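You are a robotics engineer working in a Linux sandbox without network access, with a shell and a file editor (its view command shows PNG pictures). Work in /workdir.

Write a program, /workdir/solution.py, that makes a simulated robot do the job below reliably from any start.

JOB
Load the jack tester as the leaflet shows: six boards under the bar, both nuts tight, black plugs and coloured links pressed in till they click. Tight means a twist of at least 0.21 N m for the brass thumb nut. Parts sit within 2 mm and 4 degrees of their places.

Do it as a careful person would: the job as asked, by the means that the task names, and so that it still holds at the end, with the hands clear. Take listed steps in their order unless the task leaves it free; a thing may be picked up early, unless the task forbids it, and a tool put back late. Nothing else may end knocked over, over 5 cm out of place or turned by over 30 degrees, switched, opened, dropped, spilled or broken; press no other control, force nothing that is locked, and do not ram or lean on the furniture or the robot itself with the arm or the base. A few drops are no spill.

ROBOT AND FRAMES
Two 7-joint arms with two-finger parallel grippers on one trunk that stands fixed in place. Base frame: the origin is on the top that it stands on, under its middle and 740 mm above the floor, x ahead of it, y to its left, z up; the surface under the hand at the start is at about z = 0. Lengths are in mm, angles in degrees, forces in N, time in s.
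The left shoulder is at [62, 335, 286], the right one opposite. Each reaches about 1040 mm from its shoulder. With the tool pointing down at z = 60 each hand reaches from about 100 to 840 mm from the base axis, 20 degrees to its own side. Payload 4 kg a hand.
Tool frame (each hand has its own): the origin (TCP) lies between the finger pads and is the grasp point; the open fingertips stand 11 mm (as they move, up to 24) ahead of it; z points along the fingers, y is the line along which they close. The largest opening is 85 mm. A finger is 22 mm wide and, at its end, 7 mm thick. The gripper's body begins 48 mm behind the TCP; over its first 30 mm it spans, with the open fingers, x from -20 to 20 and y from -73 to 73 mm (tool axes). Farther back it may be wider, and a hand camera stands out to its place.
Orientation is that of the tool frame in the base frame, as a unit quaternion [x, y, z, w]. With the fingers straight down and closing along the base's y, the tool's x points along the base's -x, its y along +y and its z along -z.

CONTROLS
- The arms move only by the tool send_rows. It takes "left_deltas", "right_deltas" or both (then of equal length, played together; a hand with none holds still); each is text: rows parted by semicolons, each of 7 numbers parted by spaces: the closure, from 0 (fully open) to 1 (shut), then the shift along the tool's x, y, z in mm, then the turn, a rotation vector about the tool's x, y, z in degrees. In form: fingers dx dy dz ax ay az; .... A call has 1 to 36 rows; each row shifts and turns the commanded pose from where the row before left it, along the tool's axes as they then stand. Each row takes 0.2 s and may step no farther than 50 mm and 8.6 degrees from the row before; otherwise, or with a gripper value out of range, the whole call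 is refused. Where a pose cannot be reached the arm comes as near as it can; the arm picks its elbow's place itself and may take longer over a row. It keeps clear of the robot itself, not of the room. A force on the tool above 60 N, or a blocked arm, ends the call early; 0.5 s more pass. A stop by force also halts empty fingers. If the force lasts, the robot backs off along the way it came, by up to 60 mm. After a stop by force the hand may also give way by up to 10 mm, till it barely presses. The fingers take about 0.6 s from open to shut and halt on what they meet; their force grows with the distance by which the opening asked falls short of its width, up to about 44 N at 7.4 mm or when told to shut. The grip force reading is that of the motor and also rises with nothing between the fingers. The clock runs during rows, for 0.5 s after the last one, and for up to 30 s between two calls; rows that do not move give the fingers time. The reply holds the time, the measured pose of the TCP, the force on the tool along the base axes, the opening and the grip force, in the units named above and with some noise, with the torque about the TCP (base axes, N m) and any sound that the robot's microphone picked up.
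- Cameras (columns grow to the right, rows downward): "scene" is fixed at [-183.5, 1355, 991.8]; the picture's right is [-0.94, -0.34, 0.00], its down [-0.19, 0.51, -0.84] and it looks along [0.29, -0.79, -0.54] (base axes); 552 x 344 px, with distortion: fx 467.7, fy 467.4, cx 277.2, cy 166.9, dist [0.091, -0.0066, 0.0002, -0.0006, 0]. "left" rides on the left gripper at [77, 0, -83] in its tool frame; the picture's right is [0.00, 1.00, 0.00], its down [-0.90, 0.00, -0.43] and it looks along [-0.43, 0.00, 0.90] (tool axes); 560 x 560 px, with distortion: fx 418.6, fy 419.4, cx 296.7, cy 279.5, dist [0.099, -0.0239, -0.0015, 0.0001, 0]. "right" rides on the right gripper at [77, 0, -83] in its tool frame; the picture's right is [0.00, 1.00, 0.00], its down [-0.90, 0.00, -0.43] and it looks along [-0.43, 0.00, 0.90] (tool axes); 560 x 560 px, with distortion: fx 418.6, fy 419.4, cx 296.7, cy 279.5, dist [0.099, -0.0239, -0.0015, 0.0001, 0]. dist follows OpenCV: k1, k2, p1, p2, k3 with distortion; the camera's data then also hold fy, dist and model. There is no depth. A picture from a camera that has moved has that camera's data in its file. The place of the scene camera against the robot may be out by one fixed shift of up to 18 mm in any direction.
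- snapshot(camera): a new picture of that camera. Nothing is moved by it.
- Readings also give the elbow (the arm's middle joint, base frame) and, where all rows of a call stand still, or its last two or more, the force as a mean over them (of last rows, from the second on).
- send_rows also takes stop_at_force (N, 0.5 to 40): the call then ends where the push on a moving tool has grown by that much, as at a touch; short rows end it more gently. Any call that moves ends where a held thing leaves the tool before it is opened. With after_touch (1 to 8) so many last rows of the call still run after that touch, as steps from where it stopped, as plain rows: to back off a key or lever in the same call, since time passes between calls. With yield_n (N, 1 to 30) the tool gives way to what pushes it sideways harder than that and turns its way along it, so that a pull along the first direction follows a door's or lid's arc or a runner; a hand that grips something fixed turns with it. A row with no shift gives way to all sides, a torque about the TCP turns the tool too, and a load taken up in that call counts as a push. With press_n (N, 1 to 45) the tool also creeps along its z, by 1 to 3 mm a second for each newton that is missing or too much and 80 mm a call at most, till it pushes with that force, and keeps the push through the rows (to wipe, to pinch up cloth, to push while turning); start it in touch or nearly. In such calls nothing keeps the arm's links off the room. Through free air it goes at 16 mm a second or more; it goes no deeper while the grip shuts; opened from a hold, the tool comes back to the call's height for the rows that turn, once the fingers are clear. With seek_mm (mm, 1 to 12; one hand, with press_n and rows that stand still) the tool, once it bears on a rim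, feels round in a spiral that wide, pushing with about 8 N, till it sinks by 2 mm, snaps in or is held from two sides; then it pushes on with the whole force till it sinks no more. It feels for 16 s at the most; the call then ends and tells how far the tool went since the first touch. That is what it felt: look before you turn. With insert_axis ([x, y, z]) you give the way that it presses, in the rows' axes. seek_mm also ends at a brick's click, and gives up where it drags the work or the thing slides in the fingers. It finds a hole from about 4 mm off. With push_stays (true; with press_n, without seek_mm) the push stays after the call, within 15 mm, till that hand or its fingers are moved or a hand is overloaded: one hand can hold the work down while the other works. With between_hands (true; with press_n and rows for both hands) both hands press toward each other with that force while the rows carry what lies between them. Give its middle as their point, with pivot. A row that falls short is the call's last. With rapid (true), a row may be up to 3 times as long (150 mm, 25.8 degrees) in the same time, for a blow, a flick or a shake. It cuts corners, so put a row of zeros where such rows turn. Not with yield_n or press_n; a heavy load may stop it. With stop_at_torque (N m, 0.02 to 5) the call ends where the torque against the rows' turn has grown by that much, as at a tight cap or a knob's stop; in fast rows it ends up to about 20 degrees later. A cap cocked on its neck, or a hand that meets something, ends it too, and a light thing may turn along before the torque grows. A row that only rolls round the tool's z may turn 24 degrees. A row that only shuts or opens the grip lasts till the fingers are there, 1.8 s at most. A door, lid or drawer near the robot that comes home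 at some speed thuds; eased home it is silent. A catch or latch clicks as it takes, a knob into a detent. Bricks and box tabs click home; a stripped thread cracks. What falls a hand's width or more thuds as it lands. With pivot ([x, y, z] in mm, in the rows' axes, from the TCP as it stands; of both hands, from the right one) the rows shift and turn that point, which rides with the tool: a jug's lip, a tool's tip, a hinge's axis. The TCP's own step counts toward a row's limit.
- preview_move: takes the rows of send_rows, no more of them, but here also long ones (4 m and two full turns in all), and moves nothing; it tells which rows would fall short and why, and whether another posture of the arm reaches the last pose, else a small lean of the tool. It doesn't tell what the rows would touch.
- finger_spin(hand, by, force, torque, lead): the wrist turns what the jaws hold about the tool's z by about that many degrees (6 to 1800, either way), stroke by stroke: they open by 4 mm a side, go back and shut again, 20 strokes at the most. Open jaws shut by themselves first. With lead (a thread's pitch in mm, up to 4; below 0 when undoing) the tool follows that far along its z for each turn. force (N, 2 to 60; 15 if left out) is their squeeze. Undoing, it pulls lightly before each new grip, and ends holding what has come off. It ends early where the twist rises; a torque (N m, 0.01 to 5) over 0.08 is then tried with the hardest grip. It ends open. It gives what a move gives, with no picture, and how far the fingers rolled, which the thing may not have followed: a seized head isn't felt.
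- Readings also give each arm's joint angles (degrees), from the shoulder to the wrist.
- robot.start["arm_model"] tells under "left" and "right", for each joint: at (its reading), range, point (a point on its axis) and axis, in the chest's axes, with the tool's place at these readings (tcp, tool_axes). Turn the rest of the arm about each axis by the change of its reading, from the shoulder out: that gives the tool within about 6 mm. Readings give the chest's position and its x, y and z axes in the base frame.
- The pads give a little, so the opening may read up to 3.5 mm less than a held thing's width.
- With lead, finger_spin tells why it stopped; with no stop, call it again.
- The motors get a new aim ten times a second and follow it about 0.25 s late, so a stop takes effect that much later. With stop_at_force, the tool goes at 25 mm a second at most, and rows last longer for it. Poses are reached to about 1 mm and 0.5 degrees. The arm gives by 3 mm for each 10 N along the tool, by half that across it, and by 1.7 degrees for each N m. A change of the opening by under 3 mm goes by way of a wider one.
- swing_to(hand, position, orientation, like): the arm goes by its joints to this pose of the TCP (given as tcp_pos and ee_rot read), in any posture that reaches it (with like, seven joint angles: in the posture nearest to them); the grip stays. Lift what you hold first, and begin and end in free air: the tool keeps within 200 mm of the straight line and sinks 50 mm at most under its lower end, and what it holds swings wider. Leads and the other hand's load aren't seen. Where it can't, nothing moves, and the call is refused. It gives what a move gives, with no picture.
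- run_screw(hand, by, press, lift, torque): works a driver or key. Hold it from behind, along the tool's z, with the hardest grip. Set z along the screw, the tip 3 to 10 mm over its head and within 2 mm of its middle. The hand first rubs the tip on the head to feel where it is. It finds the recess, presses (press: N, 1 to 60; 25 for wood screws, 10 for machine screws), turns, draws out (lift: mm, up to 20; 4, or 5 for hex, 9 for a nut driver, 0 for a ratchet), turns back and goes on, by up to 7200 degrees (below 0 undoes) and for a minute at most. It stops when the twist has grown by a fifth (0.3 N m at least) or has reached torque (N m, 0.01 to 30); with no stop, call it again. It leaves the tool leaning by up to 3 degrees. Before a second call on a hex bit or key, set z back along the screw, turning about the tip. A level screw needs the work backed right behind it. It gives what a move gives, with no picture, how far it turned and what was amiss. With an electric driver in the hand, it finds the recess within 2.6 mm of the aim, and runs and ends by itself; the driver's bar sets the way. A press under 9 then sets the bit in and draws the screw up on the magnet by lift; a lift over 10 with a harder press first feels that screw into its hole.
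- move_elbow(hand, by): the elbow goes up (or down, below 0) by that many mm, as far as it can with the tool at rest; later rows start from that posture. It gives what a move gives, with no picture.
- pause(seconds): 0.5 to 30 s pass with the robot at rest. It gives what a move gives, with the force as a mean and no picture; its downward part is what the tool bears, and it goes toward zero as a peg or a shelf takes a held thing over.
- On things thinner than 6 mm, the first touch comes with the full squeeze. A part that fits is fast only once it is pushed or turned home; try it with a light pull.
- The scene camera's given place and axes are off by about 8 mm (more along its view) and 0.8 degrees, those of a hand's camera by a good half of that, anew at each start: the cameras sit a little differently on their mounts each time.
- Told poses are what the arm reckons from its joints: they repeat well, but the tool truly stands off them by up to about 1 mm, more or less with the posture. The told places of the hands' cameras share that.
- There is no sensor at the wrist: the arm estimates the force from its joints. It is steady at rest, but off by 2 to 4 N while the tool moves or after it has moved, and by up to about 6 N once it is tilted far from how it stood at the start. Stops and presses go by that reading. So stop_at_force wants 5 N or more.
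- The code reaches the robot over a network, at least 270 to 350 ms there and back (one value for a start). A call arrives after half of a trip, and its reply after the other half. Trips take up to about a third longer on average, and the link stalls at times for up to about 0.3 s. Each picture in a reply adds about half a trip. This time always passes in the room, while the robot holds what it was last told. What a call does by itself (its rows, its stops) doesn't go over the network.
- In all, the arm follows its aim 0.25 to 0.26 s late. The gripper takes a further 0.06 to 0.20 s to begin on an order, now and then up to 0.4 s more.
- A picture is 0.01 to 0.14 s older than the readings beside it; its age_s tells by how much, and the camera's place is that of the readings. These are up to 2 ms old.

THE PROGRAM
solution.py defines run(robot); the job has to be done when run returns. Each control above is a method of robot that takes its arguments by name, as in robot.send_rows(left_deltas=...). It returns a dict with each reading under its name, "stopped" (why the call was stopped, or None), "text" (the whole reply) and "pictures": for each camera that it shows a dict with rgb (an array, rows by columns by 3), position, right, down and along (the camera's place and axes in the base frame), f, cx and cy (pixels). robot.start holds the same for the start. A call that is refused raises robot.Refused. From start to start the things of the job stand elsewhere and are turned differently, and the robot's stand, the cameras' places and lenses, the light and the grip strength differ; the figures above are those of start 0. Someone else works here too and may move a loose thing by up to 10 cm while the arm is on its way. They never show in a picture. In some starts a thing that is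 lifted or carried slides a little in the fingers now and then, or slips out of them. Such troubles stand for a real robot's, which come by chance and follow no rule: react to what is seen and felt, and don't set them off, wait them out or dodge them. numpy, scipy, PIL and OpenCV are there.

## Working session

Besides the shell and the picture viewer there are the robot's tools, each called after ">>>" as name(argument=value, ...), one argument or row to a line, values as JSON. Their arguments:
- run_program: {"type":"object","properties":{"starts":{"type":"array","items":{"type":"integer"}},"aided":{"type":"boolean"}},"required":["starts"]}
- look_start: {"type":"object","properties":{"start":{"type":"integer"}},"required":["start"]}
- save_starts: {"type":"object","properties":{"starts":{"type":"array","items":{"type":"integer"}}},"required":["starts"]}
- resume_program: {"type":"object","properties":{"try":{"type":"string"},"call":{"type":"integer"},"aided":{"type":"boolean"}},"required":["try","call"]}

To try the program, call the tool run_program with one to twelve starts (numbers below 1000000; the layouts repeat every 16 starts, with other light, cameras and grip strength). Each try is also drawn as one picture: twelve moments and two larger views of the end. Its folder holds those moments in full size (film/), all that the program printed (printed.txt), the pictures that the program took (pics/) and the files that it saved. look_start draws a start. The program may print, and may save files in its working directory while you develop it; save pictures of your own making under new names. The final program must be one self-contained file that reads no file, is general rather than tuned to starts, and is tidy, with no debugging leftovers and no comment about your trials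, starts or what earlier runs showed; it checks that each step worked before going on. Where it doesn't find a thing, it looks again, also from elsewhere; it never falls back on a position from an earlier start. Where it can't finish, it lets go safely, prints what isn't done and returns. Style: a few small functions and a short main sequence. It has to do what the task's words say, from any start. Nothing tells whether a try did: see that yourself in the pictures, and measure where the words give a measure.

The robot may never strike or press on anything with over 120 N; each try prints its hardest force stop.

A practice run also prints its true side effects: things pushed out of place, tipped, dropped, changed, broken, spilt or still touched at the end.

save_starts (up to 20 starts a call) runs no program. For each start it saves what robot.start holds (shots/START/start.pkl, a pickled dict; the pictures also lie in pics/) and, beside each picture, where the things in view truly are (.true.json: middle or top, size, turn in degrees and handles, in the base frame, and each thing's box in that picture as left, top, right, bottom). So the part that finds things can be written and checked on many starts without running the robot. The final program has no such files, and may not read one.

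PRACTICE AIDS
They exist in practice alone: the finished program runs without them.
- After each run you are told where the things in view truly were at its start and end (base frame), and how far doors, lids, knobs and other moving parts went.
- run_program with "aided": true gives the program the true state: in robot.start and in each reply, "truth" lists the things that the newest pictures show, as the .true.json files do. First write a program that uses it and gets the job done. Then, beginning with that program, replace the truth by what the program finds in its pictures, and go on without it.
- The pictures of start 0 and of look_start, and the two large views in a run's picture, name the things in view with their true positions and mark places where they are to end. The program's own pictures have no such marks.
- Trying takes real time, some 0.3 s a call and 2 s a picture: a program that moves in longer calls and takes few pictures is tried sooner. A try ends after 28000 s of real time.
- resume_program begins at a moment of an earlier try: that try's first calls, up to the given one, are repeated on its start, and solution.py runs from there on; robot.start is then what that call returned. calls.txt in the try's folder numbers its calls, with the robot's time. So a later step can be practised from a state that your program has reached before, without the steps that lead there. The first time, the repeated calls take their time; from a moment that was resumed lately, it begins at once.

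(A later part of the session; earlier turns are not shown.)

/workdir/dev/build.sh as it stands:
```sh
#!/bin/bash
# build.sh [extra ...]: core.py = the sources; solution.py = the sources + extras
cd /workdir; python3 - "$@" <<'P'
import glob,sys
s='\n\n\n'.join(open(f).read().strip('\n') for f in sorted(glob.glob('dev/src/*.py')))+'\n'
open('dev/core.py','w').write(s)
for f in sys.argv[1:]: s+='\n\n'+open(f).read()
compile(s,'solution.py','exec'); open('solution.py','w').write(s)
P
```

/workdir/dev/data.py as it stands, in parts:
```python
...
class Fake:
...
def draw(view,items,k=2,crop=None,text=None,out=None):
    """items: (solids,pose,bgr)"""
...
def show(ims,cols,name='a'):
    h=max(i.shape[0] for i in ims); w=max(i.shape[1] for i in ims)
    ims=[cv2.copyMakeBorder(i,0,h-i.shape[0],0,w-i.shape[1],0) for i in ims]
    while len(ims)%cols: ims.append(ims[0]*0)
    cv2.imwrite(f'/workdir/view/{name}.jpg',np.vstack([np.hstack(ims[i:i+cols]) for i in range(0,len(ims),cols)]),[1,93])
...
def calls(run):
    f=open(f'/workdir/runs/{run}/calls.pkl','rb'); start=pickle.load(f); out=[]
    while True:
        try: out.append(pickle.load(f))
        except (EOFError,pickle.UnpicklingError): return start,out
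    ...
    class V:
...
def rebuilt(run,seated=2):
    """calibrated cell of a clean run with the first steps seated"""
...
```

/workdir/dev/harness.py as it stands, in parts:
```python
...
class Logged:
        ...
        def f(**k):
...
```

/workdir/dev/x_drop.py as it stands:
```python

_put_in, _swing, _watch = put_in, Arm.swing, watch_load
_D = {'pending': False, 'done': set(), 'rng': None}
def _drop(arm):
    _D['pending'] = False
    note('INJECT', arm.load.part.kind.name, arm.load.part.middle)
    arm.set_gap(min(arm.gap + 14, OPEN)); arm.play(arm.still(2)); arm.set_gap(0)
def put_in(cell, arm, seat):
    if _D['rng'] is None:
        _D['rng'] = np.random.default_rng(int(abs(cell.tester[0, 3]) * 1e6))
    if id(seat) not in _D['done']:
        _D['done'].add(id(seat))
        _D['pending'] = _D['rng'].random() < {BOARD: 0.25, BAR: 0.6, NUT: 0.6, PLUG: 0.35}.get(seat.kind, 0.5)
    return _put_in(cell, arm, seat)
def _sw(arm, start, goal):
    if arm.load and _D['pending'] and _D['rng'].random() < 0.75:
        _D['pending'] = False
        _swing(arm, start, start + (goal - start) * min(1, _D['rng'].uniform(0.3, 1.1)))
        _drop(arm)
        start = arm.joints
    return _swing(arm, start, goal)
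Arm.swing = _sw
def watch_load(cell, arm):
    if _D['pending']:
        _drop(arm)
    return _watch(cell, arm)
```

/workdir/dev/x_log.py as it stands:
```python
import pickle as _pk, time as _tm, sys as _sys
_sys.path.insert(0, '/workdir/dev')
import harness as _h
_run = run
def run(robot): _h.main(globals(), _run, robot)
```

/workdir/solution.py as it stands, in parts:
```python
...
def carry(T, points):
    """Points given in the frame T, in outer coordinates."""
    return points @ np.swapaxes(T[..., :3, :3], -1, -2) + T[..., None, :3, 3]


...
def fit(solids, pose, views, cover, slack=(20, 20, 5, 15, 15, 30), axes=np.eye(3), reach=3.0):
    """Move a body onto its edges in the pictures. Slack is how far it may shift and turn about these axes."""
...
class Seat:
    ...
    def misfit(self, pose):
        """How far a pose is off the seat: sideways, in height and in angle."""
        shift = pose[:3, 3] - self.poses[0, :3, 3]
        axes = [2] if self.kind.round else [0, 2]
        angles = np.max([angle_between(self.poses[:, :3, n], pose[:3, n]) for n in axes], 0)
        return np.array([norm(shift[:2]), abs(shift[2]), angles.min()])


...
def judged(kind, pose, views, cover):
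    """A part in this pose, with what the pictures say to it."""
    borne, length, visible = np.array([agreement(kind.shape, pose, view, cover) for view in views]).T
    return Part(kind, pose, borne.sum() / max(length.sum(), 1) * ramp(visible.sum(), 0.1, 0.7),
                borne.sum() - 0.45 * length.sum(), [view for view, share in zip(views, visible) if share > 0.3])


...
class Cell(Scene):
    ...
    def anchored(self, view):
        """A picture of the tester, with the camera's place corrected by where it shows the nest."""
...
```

>>> run_program(
  starts=[206,207,208,209,210,211,212,213,218,219,220,221],
)

```text
start 206: the program ran to its end; ended at 2185 s after 852 calls; force stops 0; side effects: none; picture: runs/039_start206/film.png
truly, at the start (base frame, mm): jack board middle [172.0, 901.0, 9.0], turned 77.0 degrees; jack board middle [127.0, 660.0, 9.0], turned -70.0 degrees; jack board middle [438.0, 887.0, 9.0], turned -175.0 degrees; jack board middle [141.0, 725.0, 9.0], turned 116.0 degrees; jack board middle [464.0, 734.0, 9.0], turned -1.0 degrees; jack board middle [295.0, 750.0, 15.0], turned -14.0 degrees; clamp bar middle [455.0, 495.0, 21.0], turned -90.0 degrees; brass thumb nut middle [267.0, 159.0, 8.0], turned -113.0 degrees; black test plug middle [165.0, 559.0, 7.0], turned 84.0 degrees; black test plug middle [63.0, 223.0, 7.0], turned -38.0 degrees; black test plug middle [462.0, 251.0, 7.0], turned -62.0 degrees; black test plug middle [382.0, 318.0, 7.0], turned 97.0 degrees; black test plug middle [443.0, 122.0, 7.0], turned -63.0 degrees; black test plug middle [320.0, 197.0, 25.0], turned -100.0 degrees; yellow link plug middle [128.0, 251.0, 20.0], turned -103.0 degrees; blue link plug middle [404.0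, 488.0, 20.0], turned 63.0 degrees
truly, at the end (base frame, mm): jack board middle [289.0, 435.0, 45.0], turned -90.0 degrees; jack board middle [289.0, 515.0, 45.0], turned -90.0 degrees; jack board middle [289.0, 395.0, 45.0], turned -90.0 degrees; jack board middle [289.0, 555.0, 45.0], turned -90.0 degrees; jack board middle [289.0, 475.0, 45.0], turned -90.0 degrees; jack board middle [289.0, 595.0, 45.0], turned -90.0 degrees; clamp bar middle [297.0, 496.0, 50.0], turned -90.0 degrees; brass thumb nut middle [297.0, 353.0, 62.0], turned 133.0 degrees; brass thumb nut middle [297.0, 637.0, 62.0], turned -45.0 degrees; black test plug middle [297.0, 475.0, 62.0], turned 51.0 degrees; black test plug middle [297.0, 435.0, 62.0], turned -161.0 degrees; black test plug middle [297.0, 515.0, 62.0], turned -151.0 degrees; black test plug middle [297.0, 395.0, 62.0], turned -72.0 degrees; black test plug middle [297.0, 555.0, 62.0], turned -127.0 degrees; black test plug middle [297.0, 595.0, 62.0], turned -52.0 degrees; red link plug middle [360.0, 585.0, 43.0], turned -90.0 degrees
Trying again: the fingers did not get the nut.
Trying again: no nut is where one was expected.
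The tester is loaded.

start 207: the program ran to its end; ended at 2505 s after 922 calls; force stops 0; side effects: none; picture: runs/039_start207/film.png
truly, at the start (base frame, mm): jack board middle [164.0, 431.0, 9.0], turned -41.0 degrees; jack board middle [286.0, 291.0, 15.0], turned 17.0 degrees; jack board middle [377.0, 295.0, 15.0], turned 15.0 degrees; jack board middle [284.0, 358.0, 15.0], turned 26.0 degrees; jack board middle [456.0, 319.0, 9.0], turned 30.0 degrees; clamp bar middle [455.0, 95.0, 21.0], turned -90.0 degrees; brass thumb nut middle [431.0, -198.0, 11.0], turned -82.0 degrees; brass thumb nut middle [241.0, -250.0, 8.0], turned -117.0 degrees; black test plug middle [443.0, -100.0, 7.0], turned -109.0 degrees; black test plug middle [124.0, 12.0, 7.0], turned -77.0 degrees; black test plug middle [199.0, -171.0, 7.0], turned -16.0 degrees; black test plug middle [190.0, 20.0, 7.0], turned -5.0 degrees; red link plug middle [126.0, -172.0, 20.0], turned 150.0 degrees; yellow link plug middle [384.0, -255.0, 20.0], turned -81.0 degrees; blue link plug middle [147.0, 75.0, 20.0], turned 67.0 degrees; leaflet middle [607.0, 190.0, 133.0], turned -86.0 degrees
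truly, at the end (base frame, mm): jack board middle [289.0, -5.0, 45.0], turned -90.0 degrees; jack board middle [289.0, 115.0, 45.0], turned -91.0 degrees; jack board middle [289.0, 35.0, 45.0], turned -90.0 degrees; jack board middle [289.0, 155.0, 45.0], turned -91.0 degrees; jack board middle [289.0, 75.0, 45.0], turned -90.0 degrees; jack board middle [289.0, 195.0, 45.0], turned -90.0 degrees; clamp bar middle [298.0, 95.0, 50.0], turned -90.0 degrees; brass thumb nut middle [297.0, -47.0, 62.0], turned -74.0 degrees; brass thumb nut middle [297.0, 237.0, 62.0], turned -82.0 degrees; black test plug middle [297.0, -5.0, 62.0], turned 74.0 degrees; black test plug middle [297.0, 155.0, 62.0], turned -177.0 degrees; black test plug middle [297.0, 75.0, 62.0], turned -100.0 degrees; black test plug middle [297.0, 195.0, 62.0], turned 168.0 degrees; black test plug middle [297.0, 35.0, 62.0], turned 4.0 degrees; black test plug middle [297.0, 115.0, 62.0], turned 150.0 degrees; red link plug middle [360.0, 185.0, 43.0], turned -90.0 degrees
Trying again: the nut slipped out of the fingers.
Trying again: the fingers did not get the plug.
Trying again: no plug is where one was expected.
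The tester is loaded.

start 208: the program ran to its end; ended at 2652 s after 978 calls; force stops 0; side effects: none; picture: runs/039_start208/film.png
truly, at the start (base frame, mm): jack board middle [370.0, 186.0, 15.0], turned -15.0 degrees; jack board middle [272.0, 264.0, 15.0], turned -79.0 degrees; jack board middle [217.0, 321.0, 14.0], turned -106.0 degrees; jack board middle [171.0, -56.0, 9.0], turned -70.0 degrees; jack board middle [409.0, 327.0, 13.0], turned -152.0 degrees; jack board middle [280.0, 386.0, 9.0], turned 135.0 degrees; clamp bar middle [486.0, -59.0, 8.0], turned -87.0 degrees; brass thumb nut middle [487.0, -295.0, 8.0], turned 119.0 degrees; brass thumb nut middle [206.0, -203.0, 14.0], turned 72.0 degrees; black test plug middle [90.0, -46.0, 7.0], turned -71.0 degrees; black test plug middle [91.0, -166.0, 7.0], turned 153.0 degrees; black test plug middle [445.0, -303.0, 6.0], turned 90.0 degrees; black test plug middle [480.0, -245.0, 7.0], turned -110.0 degrees; black test plug middle [218.0, -107.0, 7.0], turned 100.0 degrees; black test plug middle [413.0, -54.0, 7.0], turned 167.0 degrees; red link plug middle [179.0, -379.0, 20.0], turned 61.0 degrees
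truly, at the end (base frame, mm): jack board middle [289.0, 56.0, 45.0], turned -90.0 degrees; jack board middle [289.0, 96.0, 45.0], turned -90.0 degrees; jack board middle [289.0, -105.0, 45.0], turned -90.0 degrees; jack board middle [289.0, 15.0, 45.0], turned -90.0 degrees; jack board middle [289.0, -25.0, 45.0], turned -90.0 degrees; jack board middle [289.0, -65.0, 45.0], turned -90.0 degrees; clamp bar middle [297.0, -4.0, 50.0], turned 90.0 degrees; brass thumb nut middle [297.0, 137.0, 62.0], turned 140.0 degrees; brass thumb nut middle [297.0, -147.0, 62.0], turned -173.0 degrees; black test plug middle [297.0, -65.0, 62.0], turned 92.0 degrees; black test plug middle [297.0, 56.0, 62.0], turned 59.0 degrees; black test plug middle [297.0, -25.0, 62.0], turned -109.0 degrees; black test plug middle [297.0, 96.0, 62.0], turned -140.0 degrees; black test plug middle [297.0, 15.0, 62.0], turned -168.0 degrees; black test plug middle [297.0, -105.0, 62.0], turned -58.0 degrees; red link plug middle [360.0, 85.0, 43.0], turned 90.0 degrees
Trying again: the yellow link slipped out of the fingers.
Trying again: no yellow link is where one was expected.
The tester is loaded.

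start 209: the program ran to its end; ended at 1967 s after 762 calls; force stops 0; side effects: none; picture: runs/039_start209/film.png
truly, at the start (base frame, mm): jack board middle [473.0, 268.0, 9.0], turned -154.0 degrees; jack board middle [258.0, 270.0, 15.0], turned 169.0 degrees; jack board middle [431.0, 386.0, 9.0], turned 109.0 degrees; jack board middle [172.0, 105.0, 9.0], turned 166.0 degrees; jack board middle [479.0, 200.0, 9.0], turned 3.0 degrees; clamp bar middle [455.0, -5.0, 21.0], turned -90.0 degrees; brass thumb nut middle [168.0, -131.0, 8.0], turned 55.0 degrees; brass thumb nut middle [183.0, -330.0, 8.0], turned 147.0 degrees; black test plug middle [494.0, -79.0, 8.0], turned -93.0 degrees; black test plug middle [152.0, -6.0, 7.0], turned -111.0 degrees; black test plug middle [449.0, -277.0, 6.0], turned 1.0 degrees; black test plug middle [480.0, -239.0, 7.0], turned -73.0 degrees; black test plug middle [439.0, -192.0, 7.0], turned -122.0 degrees; yellow link plug middle [234.0, -345.0, 20.0], turned 73.0 degrees; blue link plug middle [123.0, -186.0, 20.0], turned -82.0 degrees; black push rivet middle [370.0, -397.0, 12.0], turned -90.0 degrees
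truly, at the end (base frame, mm): jack board middle [289.0, 15.0, 45.0], turned -90.0 degrees; jack board middle [289.0, -105.0, 45.0], turned -90.0 degrees; jack board middle [289.0, -65.0, 45.0], turned -90.0 degrees; jack board middle [289.0, 55.0, 45.0], turned -90.0 degrees; jack board middle [289.0, 95.0, 45.0], turned -90.0 degrees; jack board middle [289.0, -25.0, 45.0], turned -89.0 degrees; clamp bar middle [297.0, -6.0, 50.0], turned -90.0 degrees; brass thumb nut middle [297.0, 137.0, 62.0], turned 72.0 degrees; brass thumb nut middle [297.0, -147.0, 62.0], turned -174.0 degrees; black test plug middle [297.0, 15.0, 62.0], turned -80.0 degrees; black test plug middle [297.0, -65.0, 62.0], turned -73.0 degrees; black test plug middle [297.0, 95.0, 62.0], turned 161.0 degrees; black test plug middle [297.0, -25.0, 62.0], turned 66.0 degrees; black test plug middle [297.0, 55.0, 62.0], turned 138.0 degrees; black test plug middle [297.0, -106.0, 62.0], turned -68.0 degrees; red link plug middle [360.0, 85.0, 43.0], turned -90.0 degrees
The tester is loaded.

start 210: the program ran to its end; ended at 2308 s after 882 calls; force stops 0; side effects: none; picture: runs/039_start210/film.png
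truly, at the start (base frame, mm): jack board middle [111.0, 213.0, 9.0], turned -1.0 degrees; jack board middle [300.0, 306.0, 15.0], turned 147.0 degrees; jack board middle [482.0, 316.0, 9.0], turned -180.0 degrees; jack board middle [483.0, 468.0, 9.0], turned 70.0 degrees; jack board middle [435.0, 382.0, 13.0], turned -26.0 degrees; jack board middle [383.0, 508.0, 9.0], turned -171.0 degrees; clamp bar middle [455.0, 95.0, 21.0], turned -90.0 degrees; brass thumb nut middle [409.0, -22.0, 8.0], turned -48.0 degrees; brass thumb nut middle [408.0, 105.0, 8.0], turned 117.0 degrees; black test plug middle [436.0, -241.0, 6.0], turned -135.0 degrees; black test plug middle [135.0, -78.0, 7.0], turned -61.0 degrees; black test plug middle [446.0, -100.0, 7.0], turned 38.0 degrees; black test plug middle [532.0, -175.0, 7.0], turned -155.0 degrees; black test plug middle [118.0, 5.0, 7.0], turned 67.0 degrees; black test plug middle [278.0, -249.0, 6.0], turned -91.0 degrees; red link plug middle [408.0, -74.0, 7.0], turned 0.0 degrees
truly, at the end (base frame, mm): jack board middle [289.0, -5.0, 45.0], turned -90.0 degrees; jack board middle [289.0, 35.0, 45.0], turned -90.0 degrees; jack board middle [289.0, 155.0, 45.0], turned -90.0 degrees; jack board middle [289.0, 115.0, 45.0], turned -90.0 degrees; jack board middle [289.0, 76.0, 45.0], turned -90.0 degrees; jack board middle [289.0, 195.0, 45.0], turned -90.0 degrees; clamp bar middle [296.0, 96.0, 50.0], turned -90.0 degrees; brass thumb nut middle [297.0, -47.0, 62.0], turned -58.0 degrees; brass thumb nut middle [297.0, 237.0, 62.0], turned 112.0 degrees; black test plug middle [297.0, 75.0, 62.0], turned 178.0 degrees; black test plug middle [297.0, 115.0, 62.0], turned 140.0 degrees; black test plug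 middle [297.0, 155.0, 62.0], turned 83.0 degrees; black test plug middle [297.0, 35.0, 62.0], turned -126.0 degrees; black test plug middle [297.0, 195.0, 62.0], turned -143.0 degrees; black test plug middle [297.0, -5.0, 62.0], turned 173.0 degrees; red link plug middle [360.0, 185.0, 43.0], turned -90.0 degrees
Trying again: the red link does not come free.
The tester is loaded.

start 211: the program ran to its end; ended at 2332 s after 842 calls; force stops 0; side effects: none; picture: runs/039_start211/film.png
truly, at the start (base frame, mm): jack board middle [367.0, 367.0, 9.0], turned 149.0 degrees; jack board middle [442.0, 347.0, 9.0], turned -3.0 degrees; jack board middle [282.0, 254.0, 15.0], turned 23.0 degrees; jack board middle [174.0, 150.0, 9.0], turned 161.0 degrees; jack board middle [358.0, 237.0, 15.0], turned 136.0 degrees; jack board middle [444.0, 197.0, 9.0], turned -53.0 degrees; clamp bar middle [455.0, -5.0, 21.0], turned -90.0 degrees; brass thumb nut middle [427.0, -336.0, 8.0], turned -110.0 degrees; brass thumb nut middle [459.0, -260.0, 8.0], turned 142.0 degrees; black test plug middle [511.0, -201.0, 7.0], turned -138.0 degrees; black test plug middle [263.0, -187.0, 18.0], turned 89.0 degrees; black test plug middle [368.0, -187.0, 14.0], turned -65.0 degrees; black test plug middle [202.0, -103.0, 7.0], turned -32.0 degrees; yellow link plug middle [201.0, 69.0, 20.0], turned 156.0 degrees; blue link plug middle [408.0, -65.0, 20.0], turned 7.0 degrees; leaflet middle [587.0, 84.0, 133.0], turned -89.0 degrees
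truly, at the end (base frame, mm): jack board middle [289.0, -25.0, 45.0], turned -90.0 degrees; jack board middle [289.0, 95.0, 45.0], turned -90.0 degrees; jack board middle [289.0, -105.0, 45.0], turned -90.0 degrees; jack board middle [289.0, -65.0, 45.0], turned -90.0 degrees; jack board middle [289.0, 16.0, 45.0], turned -90.0 degrees; jack board middle [289.0, 55.0, 45.0], turned -90.0 degrees; clamp bar middle [297.0, -5.0, 50.0], turned -90.0 degrees; brass thumb nut middle [297.0, -147.0, 62.0], turned -96.0 degrees; brass thumb nut middle [297.0, 137.0, 62.0], turned 176.0 degrees; black test plug middle [297.0, -25.0, 62.0], turned -154.0 degrees; black test plug middle [297.0, 55.0, 62.0], turned 165.0 degrees; black test plug middle [297.0, 16.0, 62.0], turned -130.0 degrees; black test plug middle [297.0, -105.0, 62.0], turned 76.0 degrees; black test plug middle [297.0, 95.0, 62.0], turned 178.0 degrees; black test plug middle [297.0, -65.0, 62.0], turned -62.0 degrees; red link plug middle [360.0, 85.0, 43.0], turned 90.0 degrees
Trying again: the red link slipped out of the fingers.
Trying again: no red link is where one was expected.
The tester is loaded.

start 212: the program ran to its end; ended at 2303 s after 909 calls; force stops 0; side effects: none; picture: runs/039_start212/film.png
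truly, at the start (base frame, mm): jack board middle [252.0, 307.0, 9.0], turned -180.0 degrees; jack board middle [284.0, 148.0, 15.0], turned 176.0 degrees; jack board middle [192.0, -4.0, 9.0], turned 115.0 degrees; jack board middle [422.0, 46.0, 12.0], turned 159.0 degrees; jack board middle [480.0, 110.0, 9.0], turned 171.0 degrees; clamp bar middle [483.0, -160.0, 12.0], turned 88.0 degrees; brass thumb nut middle [192.0, -359.0, 8.0], turned -131.0 degrees; brass thumb nut middle [443.0, -381.0, 8.0], turned -133.0 degrees; black test plug middle [209.0, -88.0, 7.0], turned -103.0 degrees; black test plug middle [176.0, -445.0, 7.0], turned 85.0 degrees; black test plug middle [296.0, -287.0, 14.0], turned -31.0 degrees; black test plug middle [442.0, -302.0, 6.0], turned -169.0 degrees; black test plug middle [130.0, -134.0, 7.0], turned -10.0 degrees; black test plug middle [543.0, -360.0, 7.0], turned -130.0 degrees; red link plug middle [166.0, -302.0, 20.0], turned 122.0 degrees; yellow link plug middle [409.0, -481.0, 15.0], turned 49.0 degrees
truly, at the end (base frame, mm): jack board middle [289.0, -205.0, 45.0], turned -91.0 degrees; jack board middle [289.0, -165.0, 45.0], turned -90.0 degrees; jack board middle [289.0, -5.0, 45.0], turned -90.0 degrees; jack board middle [289.0, -125.0, 45.0], turned -90.0 degrees; jack board middle [289.0, -85.0, 45.0], turned -90.0 degrees; jack board middle [289.0, -45.0, 45.0], turned -90.0 degrees; clamp bar middle [297.0, -106.0, 50.0], turned 90.0 degrees; brass thumb nut middle [297.0, -247.0, 62.0], turned -139.0 degrees; brass thumb nut middle [297.0, 37.0, 62.0], turned -88.0 degrees; black test plug middle [297.0, -125.0, 62.0], turned -40.0 degrees; black test plug middle [297.0, -45.0, 62.0], turned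 -136.0 degrees; black test plug middle [297.0, -5.0, 62.0], turned 64.0 degrees; black test plug middle [297.0, -205.0, 62.0], turned 159.0 degrees; black test plug middle [297.0, -165.0, 62.0], turned -67.0 degrees; black test plug middle [297.0, -85.0, 62.0], turned -75.0 degrees; red link plug middle [360.0, -15.0, 43.0], turned 90.0 degrees
Trying again: the fingers did not get the bar.
Trying again: the blue link does not come free.
The tester is loaded.

start 213: the program ran to its end; ended at 2117 s after 798 calls; force stops 0; side effects: none; picture: runs/039_start213/film.png
truly, at the start (base frame, mm): jack board middle [380.0, 382.0, 9.0], turned 58.0 degrees; jack board middle [313.0, 182.0, 14.0], turned 9.0 degrees; jack board middle [364.0, 252.0, 15.0], turned -56.0 degrees; jack board middle [476.0, 258.0, 9.0], turned 117.0 degrees; jack board middle [61.0, 182.0, 9.0], turned -141.0 degrees; clamp bar middle [455.0, -5.0, 21.0], turned -90.0 degrees; brass thumb nut middle [411.0, 53.0, 8.0], turned 94.0 degrees; brass thumb nut middle [435.0, -299.0, 8.0], turned -115.0 degrees; black test plug middle [491.0, -255.0, 7.0], turned 167.0 degrees; black test plug middle [125.0, -100.0, 7.0], turned 44.0 degrees; black test plug middle [72.0, -189.0, 7.0], turned -101.0 degrees; black test plug middle [330.0, -336.0, 7.0], turned 98.0 degrees; red link plug middle [198.0, -81.0, 20.0], turned 98.0 degrees; yellow link plug middle [325.0, -188.0, 20.0], turned -161.0 degrees; blue link plug middle [443.0, -230.0, 20.0], turned 93.0 degrees; leaflet middle [629.0, -5.0, 133.0], turned -90.0 degrees
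truly, at the end (base frame, mm): jack board middle [289.0, 96.0, 45.0], turned -90.0 degrees; jack board middle [289.0, 15.0, 45.0], turned -90.0 degrees; jack board middle [289.0, -24.0, 45.0], turned -90.0 degrees; jack board middle [289.0, -105.0, 45.0], turned -89.0 degrees; jack board middle [289.0, 56.0, 45.0], turned -90.0 degrees; jack board middle [289.0, -65.0, 45.0], turned -90.0 degrees; clamp bar middle [297.0, -4.0, 50.0], turned -90.0 degrees; brass thumb nut middle [297.0, 137.0, 62.0], turned 73.0 degrees; brass thumb nut middle [297.0, -147.0, 62.0], turned -98.0 degrees; black test plug middle [297.0, 15.0, 62.0], turned 108.0 degrees; black test plug middle [297.0, -25.0, 62.0], turned -140.0 degrees; black test plug middle [297.0, 96.0, 62.0], turned 172.0 degrees; black test plug middle [297.0, -65.0, 62.0], turned -152.0 degrees; black test plug middle [297.0, 56.0, 62.0], turned 48.0 degrees; black test plug middle [298.0, -105.0, 62.0], turned -75.0 degrees; red link plug middle [360.0, 85.0, 43.0], turned 90.0 degrees
The tester is loaded.

start 218: the program ran to its end; ended at 2431 s after 803 calls; force stops 0; side effects: none; picture: runs/039_start218/film.png
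truly, at the start (base frame, mm): jack board middle [412.0, 406.0, 9.0], turned -52.0 degrees; jack board middle [187.0, 23.0, 9.0], turned 130.0 degrees; jack board middle [68.0, 85.0, 9.0], turned -139.0 degrees; jack board middle [511.0, 234.0, 9.0], turned -81.0 degrees; jack board middle [168.0, 108.0, 9.0], turned -19.0 degrees; clamp bar middle [455.0, -5.0, 21.0], turned -90.0 degrees; brass thumb nut middle [434.0, -357.0, 8.0], turned 34.0 degrees; brass thumb nut middle [295.0, -238.0, 25.0], turned -82.0 degrees; black test plug middle [255.0, -348.0, 6.0], turned -179.0 degrees; black test plug middle [186.0, -79.0, 7.0], turned -75.0 degrees; black test plug middle [354.0, -362.0, 6.0], turned 95.0 degrees; black test plug middle [185.0, -138.0, 7.0], turned 98.0 degrees; black test plug middle [348.0, -186.0, 18.0], turned 137.0 degrees; black test plug middle [217.0, -282.0, 24.0], turned 175.0 degrees; red link plug middle [163.0, -291.0, 20.0], turned -48.0 degrees; yellow link plug middle [437.0, -235.0, 20.0], turned -19.0 degrees
truly, at the end (base frame, mm): jack board middle [289.0, 55.0, 45.0], turned -90.0 degrees; jack board middle [289.0, -65.0, 45.0], turned -90.0 degrees; jack board middle [289.0, -105.0, 45.0], turned -89.0 degrees; jack board middle [289.0, -25.0, 45.0], turned -90.0 degrees; jack board middle [289.0, 15.0, 45.0], turned -90.0 degrees; jack board middle [289.0, 95.0, 45.0], turned -90.0 degrees; clamp bar middle [297.0, -4.0, 50.0], turned -90.0 degrees; brass thumb nut middle [297.0, -147.0, 62.0], turned 51.0 degrees; black test plug middle [297.0, -25.0, 62.0], turned 109.0 degrees; black test plug middle [297.0, -65.0, 62.0], turned 178.0 degrees; black test plug middle [297.0, 15.0, 62.0], turned 109.0 degrees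; black test plug middle [297.0, -105.0, 62.0], turned 92.0 degrees; black test plug middle [297.0, 95.0, 62.0], turned -146.0 degrees; red link plug middle [360.0, 85.0, 43.0], turned -90.0 degrees; yellow link plug middle [360.0, -5.0, 43.0], turned 90.0 degrees; blue link plug middle [360.0, -95.0, 43.0], turned -90.0 degrees
Trying again: the fingers did not get the board.
Trying again: no board is where one was expected.
The tester is loaded.

start 219: the program ran to its end; ended at 2480 s after 945 calls; force stops 0; side effects: none; picture: runs/039_start219/film.png
truly, at the start (base frame, mm): jack board middle [401.0, 621.0, 14.0], turned -72.0 degrees; jack board middle [329.0, 486.0, 14.0], turned -92.0 degrees; jack board middle [325.0, 697.0, 9.0], turned 152.0 degrees; jack board middle [182.0, 363.0, 9.0], turned 140.0 degrees; jack board middle [89.0, 646.0, 9.0], turned -130.0 degrees; clamp bar middle [485.0, 133.0, 7.0], turned -89.0 degrees; brass thumb nut middle [442.0, -60.0, 8.0], turned -79.0 degrees; brass thumb nut middle [175.0, -16.0, 8.0], turned -135.0 degrees; black test plug middle [225.0, 189.0, 7.0], turned -159.0 degrees; black test plug middle [260.0, -3.0, 25.0], turned 80.0 degrees; black test plug middle [277.0, 115.0, 7.0], turned 112.0 degrees; black test plug middle [442.0, 127.0, 6.0], turned 51.0 degrees; black test plug middle [414.0, 258.0, 8.0], turned 56.0 degrees; red link plug middle [194.0, 61.0, 7.0], turned 108.0 degrees; yellow link plug middle [155.0, 191.0, 20.0], turned -140.0 degrees; black push rivet middle [370.0, -97.0, 12.0], turned -90.0 degrees
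truly, at the end (base frame, mm): jack board middle [289.0, 275.0, 45.0], turned -90.0 degrees; jack board middle [289.0, 315.0, 45.0], turned -90.0 degrees; jack board middle [289.0, 395.0, 45.0], turned -90.0 degrees; jack board middle [289.0, 235.0, 45.0], turned -90.0 degrees; jack board middle [289.0, 355.0, 45.0], turned -90.0 degrees; jack board middle [289.0, 195.0, 45.0], turned -90.0 degrees; clamp bar middle [297.0, 295.0, 50.0], turned -90.0 degrees; brass thumb nut middle [297.0, 437.0, 62.0], turned -34.0 degrees; brass thumb nut middle [297.0, 153.0, 62.0], turned -106.0 degrees; black test plug middle [297.0, 235.0, 62.0], turned -158.0 degrees; black test plug middle [297.0, 395.0, 62.0], turned 170.0 degrees; black test plug middle [297.0, 195.0, 62.0], turned 79.0 degrees; black test plug middle [297.0, 315.0, 62.0], turned -152.0 degrees; black test plug middle [297.0, 275.0, 62.0], turned 116.0 degrees; black test plug middle [297.0, 355.0, 62.0], turned 150.0 degrees; red link plug middle [360.0, 385.0, 43.0], turned 90.0 degrees
Trying again: the fingers did not get the nut.
Trying again: no nut is where one was expected.
Trying again: the fingers did not get the plug.
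The tester is loaded.

start 220: the program ran to its end; ended at 2445 s after 950 calls; force stops 0; side effects: none; picture: runs/039_start220/film.png
truly, at the start (base frame, mm): jack board middle [225.0, 93.0, 15.0], turned 105.0 degrees; jack board middle [108.0, 193.0, 9.0], turned -8.0 degrees; jack board middle [122.0, 58.0, 9.0], turned 33.0 degrees; jack board middle [25.0, -142.0, 9.0], turned -145.0 degrees; jack board middle [439.0, 66.0, 9.0], turned -152.0 degrees; clamp bar middle [405.0, -155.0, 21.0], turned -90.0 degrees; brass thumb nut middle [149.0, -375.0, 8.0], turned -106.0 degrees; brass thumb nut middle [447.0, -114.0, 8.0], turned 13.0 degrees; black test plug middle [402.0, -404.0, 7.0], turned 137.0 degrees; black test plug middle [143.0, -142.0, 7.0], turned 139.0 degrees; black test plug middle [437.0, -474.0, 7.0], turned -6.0 degrees; black test plug middle [443.0, -155.0, 7.0], turned -170.0 degrees; black test plug middle [-21.0, -316.0, 7.0], turned -148.0 degrees; black test plug middle [92.0, -530.0, 7.0], turned -19.0 degrees; red link plug middle [415.0, -351.0, 20.0], turned -53.0 degrees; yellow link plug middle [164.0, -189.0, 20.0], turned -170.0 degrees
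truly, at the end (base frame, mm): jack board middle [239.0, -175.0, 45.0], turned -90.0 degrees; jack board middle [239.0, -255.0, 45.0], turned -90.0 degrees; jack board middle [239.0, -215.0, 45.0], turned -91.0 degrees; jack board middle [239.0, -135.0, 45.0], turned -90.0 degrees; jack board middle [239.0, -95.0, 45.0], turned -90.0 degrees; jack board middle [239.0, -55.0, 45.0], turned -89.0 degrees; clamp bar middle [248.0, -155.0, 50.0], turned -90.0 degrees; brass thumb nut middle [247.0, -297.0, 62.0], turned -146.0 degrees; brass thumb nut middle [247.0, -13.0, 62.0], turned 22.0 degrees; black test plug middle [247.0, -175.0, 62.0], turned -91.0 degrees; black test plug middle [247.0, -135.0, 62.0], turned -42.0 degrees; black test plug middle [247.0, -55.0, 62.0], turned -122.0 degrees; black test plug middle [247.0, -215.0, 62.0], turned -135.0 degrees; black test plug middle [247.0, -255.0, 62.0], turned 15.0 degrees; black test plug middle [247.0, -95.0, 62.0], turned -136.0 degrees; red link plug middle [310.0, -65.0, 43.0], turned -90.0 degrees
Trying again: the board slipped out of the fingers.
The tester is loaded.

start 221: the program ran to its end; ended at 2634 s after 944 calls; force stops 0; side effects: none; picture: runs/039_start221/film.png
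truly, at the start (base frame, mm): jack board middle [361.0, 680.0, 15.0], turned -113.0 degrees; jack board middle [222.0, 547.0, 9.0], turned 179.0 degrees; jack board middle [326.0, 814.0, 9.0], turned -117.0 degrees; jack board middle [263.0, 724.0, 14.0], turned 50.0 degrees; jack board middle [416.0, 786.0, 9.0], turned -34.0 degrees; clamp bar middle [455.0, 395.0, 21.0], turned -90.0 degrees; brass thumb nut middle [280.0, 215.0, 14.0], turned -180.0 degrees; brass thumb nut middle [191.0, 120.0, 8.0], turned -56.0 degrees; black test plug middle [509.0, 72.0, 7.0], turned 75.0 degrees; black test plug middle [373.0, 213.0, 14.0], turned 69.0 degrees; black test plug middle [111.0, 166.0, 7.0], turned -44.0 degrees; black test plug middle [616.0, 194.0, 7.0], turned -167.0 degrees; black test plug middle [230.0, 18.0, 18.0], turned 25.0 degrees; black test plug middle [565.0, 127.0, 7.0], turned -18.0 degrees; red link plug middle [362.0, 50.0, 20.0], turned -116.0 degrees; yellow link plug middle [404.0, 253.0, 20.0], turned -116.0 degrees
truly, at the end (base frame, mm): jack board middle [289.0, 375.0, 45.0], turned -90.0 degrees; jack board middle [289.0, 455.0, 45.0], turned -90.0 degrees; jack board middle [289.0, 335.0, 45.0], turned -90.0 degrees; jack board middle [289.0, 415.0, 45.0], turned -89.0 degrees; jack board middle [289.0, 295.0, 45.0], turned -89.0 degrees; jack board middle [289.0, 495.0, 45.0], turned -90.0 degrees; clamp bar middle [297.0, 395.0, 50.0], turned -90.0 degrees; brass thumb nut middle [297.0, 253.0, 62.0], turned 156.0 degrees; brass thumb nut middle [297.0, 537.0, 62.0], turned 15.0 degrees; black test plug middle [297.0, 415.0, 62.0], turned -147.0 degrees; black test plug middle [297.0, 495.0, 62.0], turned 64.0 degrees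; black test plug middle [297.0, 335.0, 62.0], turned -148.0 degrees; black test plug middle [297.0, 375.0, 62.0], turned -154.0 degrees; black test plug middle [297.0, 295.0, 62.0], turned -95.0 degrees; black test plug middle [297.0, 455.0, 62.0], turned -134.0 degrees; red link plug middle [360.0, 485.0, 43.0], turned -90.0 degrees
Trying again: the yellow link does not come free.
The tester is loaded.
```

```bash
cd /workdir/dev; cp ../solution.py ../keep/solution_039.py; cat > ends.py <<'E'
"""ends.py BATCH: last picture of each clean run + measured misfit of all parts from the last three pictures"""
from data import *
ims=[]
for d in sorted(glob.glob(f'/workdir/runs/{sys.argv[1]}_*')):
    run=os.path.basename(d); cell,V=rebuilt(run,5); views=[V[n] for n in sorted(V)[-3:]]
    for v in views: cell.anchored(v)
    out={}
    for s in sum(cell.steps[2:],[]):
        cover=cell.cover(s.part); f=judged(s.kind,fit(s.kind.shape,s.part.pose,views,cover,(3,3,3,4,4,5)),views,cover)
        out.setdefault(s.kind.name,[]).append(np.r_[s.misfit(f.pose),-f.score])
    print(run[9:],' | '.join(f"{k[:6]} "+' '.join(f'{abs(x):.1f}' for x in np.max(v,0)) for k,v in out.items()),flush=True)
    ims.append(draw(views[-1],[],1,(carry(cell.tester,np.array([(0,0,50.)]))[0],175),run[9:],400))
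show(ims,4)
E
python3 ends.py 039
```

```text
206 nut 0.2 0.3 0.9 0.8 | plug 0.8 0.3 1.0 0.8 | blue l 0.5 0.3 1.4 0.8 | yellow 0.1 0.8 1.1 0.8 | red li 0.4 0.4 1.0 0.8
207 nut 0.2 0.5 1.6 0.6 | plug 0.5 0.6 0.7 0.8 | blue l 0.2 0.0 0.8 0.7 | yellow 0.4 1.2 1.8 0.8 | red li 0.4 0.1 0.1 0.8
208 nut 0.2 0.1 1.1 0.9 | plug 0.6 0.3 1.1 0.8 | blue l 0.4 0.3 0.3 0.8 | yellow 0.2 0.9 0.8 0.8 | red li 0.4 0.6 0.8 0.8
209 nut 0.2 0.2 1.4 0.9 | plug 0.7 0.4 1.0 0.8 | blue l 0.3 0.0 1.6 0.8 | yellow 0.1 0.5 1.1 0.6 | red li 0.1 0.5 1.4 0.6
210 nut 0.4 0.9 1.2 0.9 | plug 0.3 0.7 0.7 0.9 | blue l 0.2 0.7 0.6 0.8 | yellow 0.1 0.7 0.7 0.8 | red li 0.6 0.4 0.6 0.8
211 nut 0.2 0.2 0.8 0.9 | plug 0.6 0.5 1.0 0.8 | blue l 0.3 0.2 0.7 0.8 | yellow 0.2 0.5 1.0 0.8 | red li 0.2 0.5 0.4 0.8
212 nut 0.6 0.8 1.6 0.9 | plug 0.6 1.0 1.5 0.9 | blue l 0.7 0.7 1.6 0.8 | yellow 0.6 0.7 1.0 0.8 | red li 0.6 0.3 1.6 0.7
213 nut 0.4 0.3 1.2 0.8 | plug 0.5 0.5 1.0 0.9 | blue l 0.3 0.1 0.6 0.8 | yellow 0.3 0.3 0.4 0.8 | red li 0.2 0.2 1.7 0.8
218 nut 0.5 0.4 0.7 0.6 | plug 0.4 0.7 1.0 0.8 | blue l 0.4 0.1 0.2 0.8 | yellow 0.3 0.7 0.5 0.8 | red li 0.3 0.0 0.8 0.8
219 nut 0.8 1.6 0.9 0.7 | plug 1.1 1.2 1.7 0.8 | blue l 0.7 0.3 0.8 0.8 | yellow 0.5 0.3 1.5 0.8 | red li 0.2 0.2 0.3 0.7
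220 nut 0.1 0.3 1.4 0.9 | plug 0.4 0.9 1.4 0.9 | blue l 0.1 0.1 0.6 0.8 | yellow 0.1 0.1 0.7 0.8 | red li 0.1 0.0 0.6 0.8
221 nut 0.2 0.4 3.0 0.9 | plug 0.3 0.6 1.4 0.8 | blue l 0.3 0.2 0.8 0.8 | yellow 0.4 0.5 1.1 0.8 | red li 0.3 0.3 1.1 0.8
```

View /workdir/view/a.jpg

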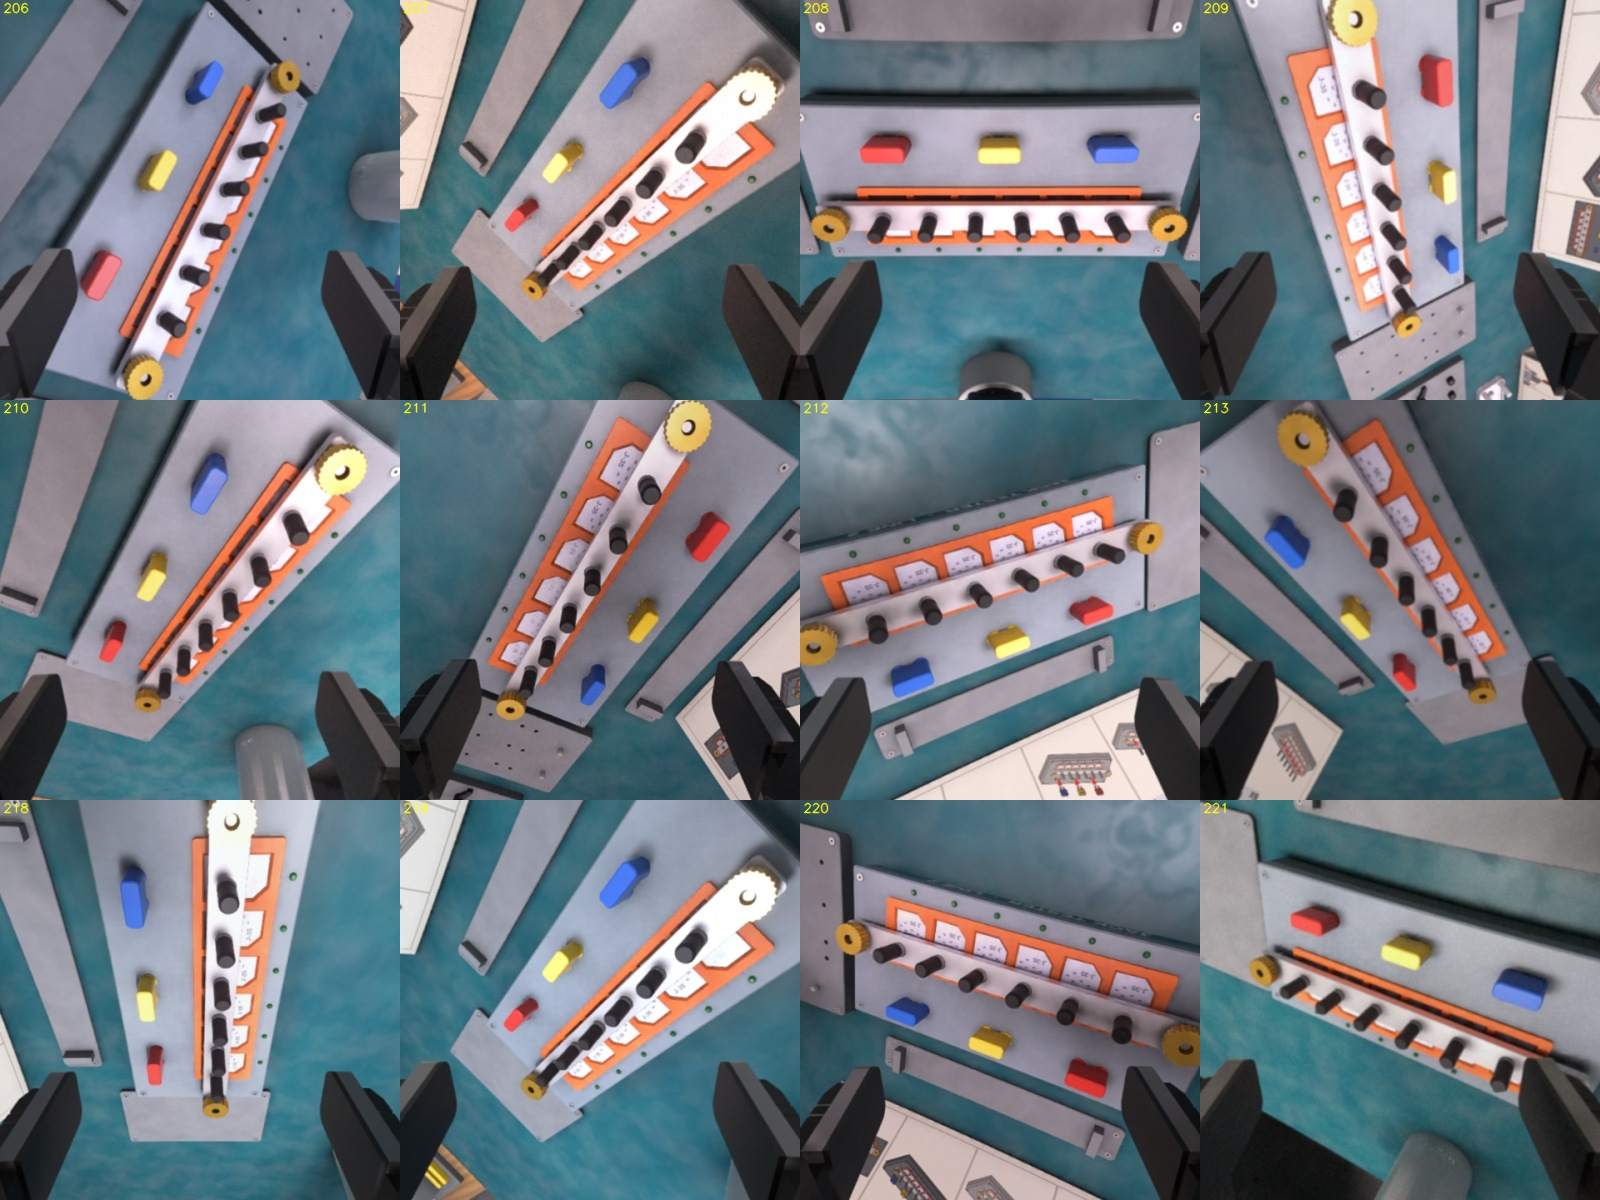

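```bash
cd /workdir/runs; ls 039_start210; cat 039_start210/printed.txt | tail -5; tail -75 039_start210/calls.txt | cut -c1-200
```

```text
calls.txt
film
film.png
pics
printed.txt
solution.py
Trying again: the red link does not come free.
The tester is loaded.
806 2142.3 s swing_to
807 2147.7 s swing_to
808 2149.4 s send_rows
809 2151.2 s send_rows
810 2154.4 s send_rows
811 2155.6 s send_rows
812 2158.2 s send_rows
813 2160.0 s send_rows
814 2172.8 s swing_to
815 2174.5 s send_rows
816 2174.8 s snapshot
817 2177.7 s swing_to
818 2180.3 s swing_to
819 2180.6 s snapshot
820 2182.6 s send_rows
821 2184.0 s send_rows
822 2185.5 s send_rows
823 2186.9 s send_rows
824 2188.4 s send_rows
825 2191.2 s send_rows
826 2194.4 s send_rows
827 2197.0 s send_rows
828 2199.1 s send_rows
829 2201.1 s send_rows
830 2202.5 s send_rows
831 2204.2 s send_rows
832 2207.0 s swing_to
833 2209.9 s swing_to
834 2212.7 s swing_to
835 2215.5 s swing_to
836 2218.7 s swing_to
837 2219.0 s snapshot
838 2225.5 s swing_to
839 2225.8 s snapshot
840 2227.7 s send_rows
841 2229.6 s send_rows
842 2231.4 s send_rows
843 2232.8 s send_rows
844 2234.3 s send_rows
845 2235.7 s send_rows
846 2237.1 s send_rows
847 2240.3 s send_rows
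848 2241.8 s send_rows
849 2244.4 s send_rows
850 2246.0 s send_rows
851 2247.4 s send_rows
852 2247.8 s snapshot
853 2251.1 s swing_to
854 2254.8 s swing_to
855 2257.8 s swing_to
856 2260.7 s swing_to
857 2262.3 s send_rows
858 2262.7 s snapshot
859 2264.6 s send_rows
860 2266.0 s send_rows
861 2267.5 s send_rows
862 2269.8 s send_rows
863 2273.1 s send_rows
864 2274.7 s send_rows
865 2276.8 s send_rows
866 2278.3 s send_rows
867 2278.7 s snapshot
868 2279.2 s snapshot
869 2281.9 s swing_to
870 2282.2 s snapshot
871 2284.9 s swing_to
872 2285.3 s snapshot
873 2288.2 s swing_to
874 2290.9 s swing_to
875 2293.7 s swing_to
876 2296.7 s swing_to
877 2299.5 s swing_to
878 2299.9 s snapshot
879 2304.2 s swing_to
880 2307.9 s swing_to
```

```bash
cd /workdir/dev; cat > cl.sh <<'E'
#!/bin/bash
awk -v a=$2 -v b=$3 '{d=$2-t;t=$2} $1>=a&&$1<=b{printf "%s ", ($4=="snapshot"?"\nP"$1:($4=="swing_to"?"w":($4=="send_rows"?sprintf("%.1f",d):$4 sprintf("%.0f",d))))}' /workdir/runs/$1/calls.txt; echo
E
chmod +x cl.sh; ./cl.sh 039_start212 730 909; echo; ./cl.sh 039_start221 800 944; FAR=330 python3 crop.py 039_start210 360 185 48 35 816 870 6
```

```text
w w 
P732 w 
P734 3.4 w 1.9 1.4 1.4 1.4 1.4 3.2 1.9 2.6 1.7 w 
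P747 w 
P749 2.0 
P751 2.1 
P753 2.0 1.4 1.5 2.4 3.2 2.6 1.8 2.0 1.4 w 
P764 w w 
P767 1.7 w 1.9 1.4 1.4 1.4 3.2 1.2 2.7 1.8 1.4 
P779 w 
P781 2.0 1.4 1.4 1.5 1.4 2.4 3.4 1.9 2.0 1.6 
P792 
P793 w 
P795 w w 
P798 1.7 w w w w w w w 1.8 1.5 1.4 1.4 1.4 3.3 1.9 2.6 1.6 w 3.5 1.8 2.1 1.4 1.4 
P822 w 
P824 1.6 w 1.9 1.4 1.5 1.4 3.2 1.4 2.6 1.7 1.6 w w 2.2 
P839 w w w w w 
P845 1.9 1.5 2.5 3.3 1.6 2.0 1.4 
P853 
P854 1.8 w w w 
P859 w 
P861 1.8 w 1.9 1.4 1.4 1.5 1.4 3.1 2.0 2.7 1.6 w 2.2 
P875 w w w w w 
P881 2.0 1.5 1.4 1.5 1.4 2.3 3.6 1.2 2.1 1.7 
P892 
P893 w 
P895 w 
P897 w w w w w w 
P904 w w w w 

w 
P801 2.0 1.5 2.7 3.3 1.6 2.0 1.6 
P809 
P810 w 
P812 w w w w 
P817 1.9 w w w w w w w 1.8 1.5 1.4 3.3 1.9 2.6 1.6 2.6 3.6 1.5 2.0 1.4 w 
P839 w 
P841 1.8 w 2.0 3.0 1.3 2.7 1.6 w 
P850 w 
P852 2.0 1.4 1.5 1.5 1.4 2.8 3.4 2.6 1.9 2.0 1.5 w w w w w w 2.3 
P871 w 2.3 
P874 2.1 w 1.8 1.5 1.4 1.5 1.5 3.0 1.4 2.8 1.6 1.4 
P887 w w w 1.7 
P892 2.0 1.5 3.4 3.3 1.7 2.0 1.7 
P900 
P901 w w w 
P905 w 
P907 2.1 w 1.9 1.4 1.5 1.4 1.6 3.0 1.4 2.7 1.6 w 
P920 w w 
P923 2.0 1.4 1.4 1.4 3.3 3.3 2.2 2.0 1.6 
P933 
P934 w w w 
P938 w 
P940 w 
P942 w w 
152 152
6
```

View /workdir/view/a.jpg

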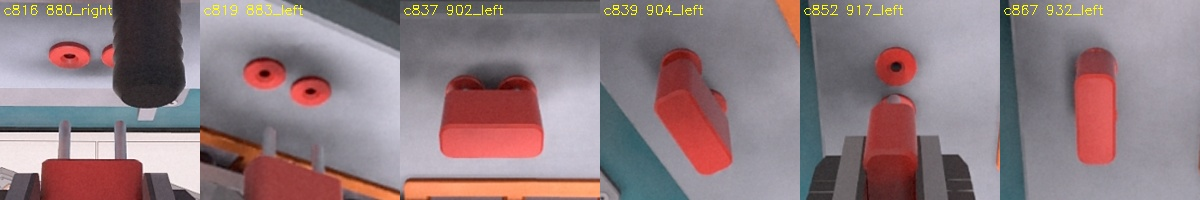

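```bash
cd /workdir/dev; echo 5000 > limit; ./build.sh dev/x_drop.py dev/x_log.py
```

```text
(no output)
```

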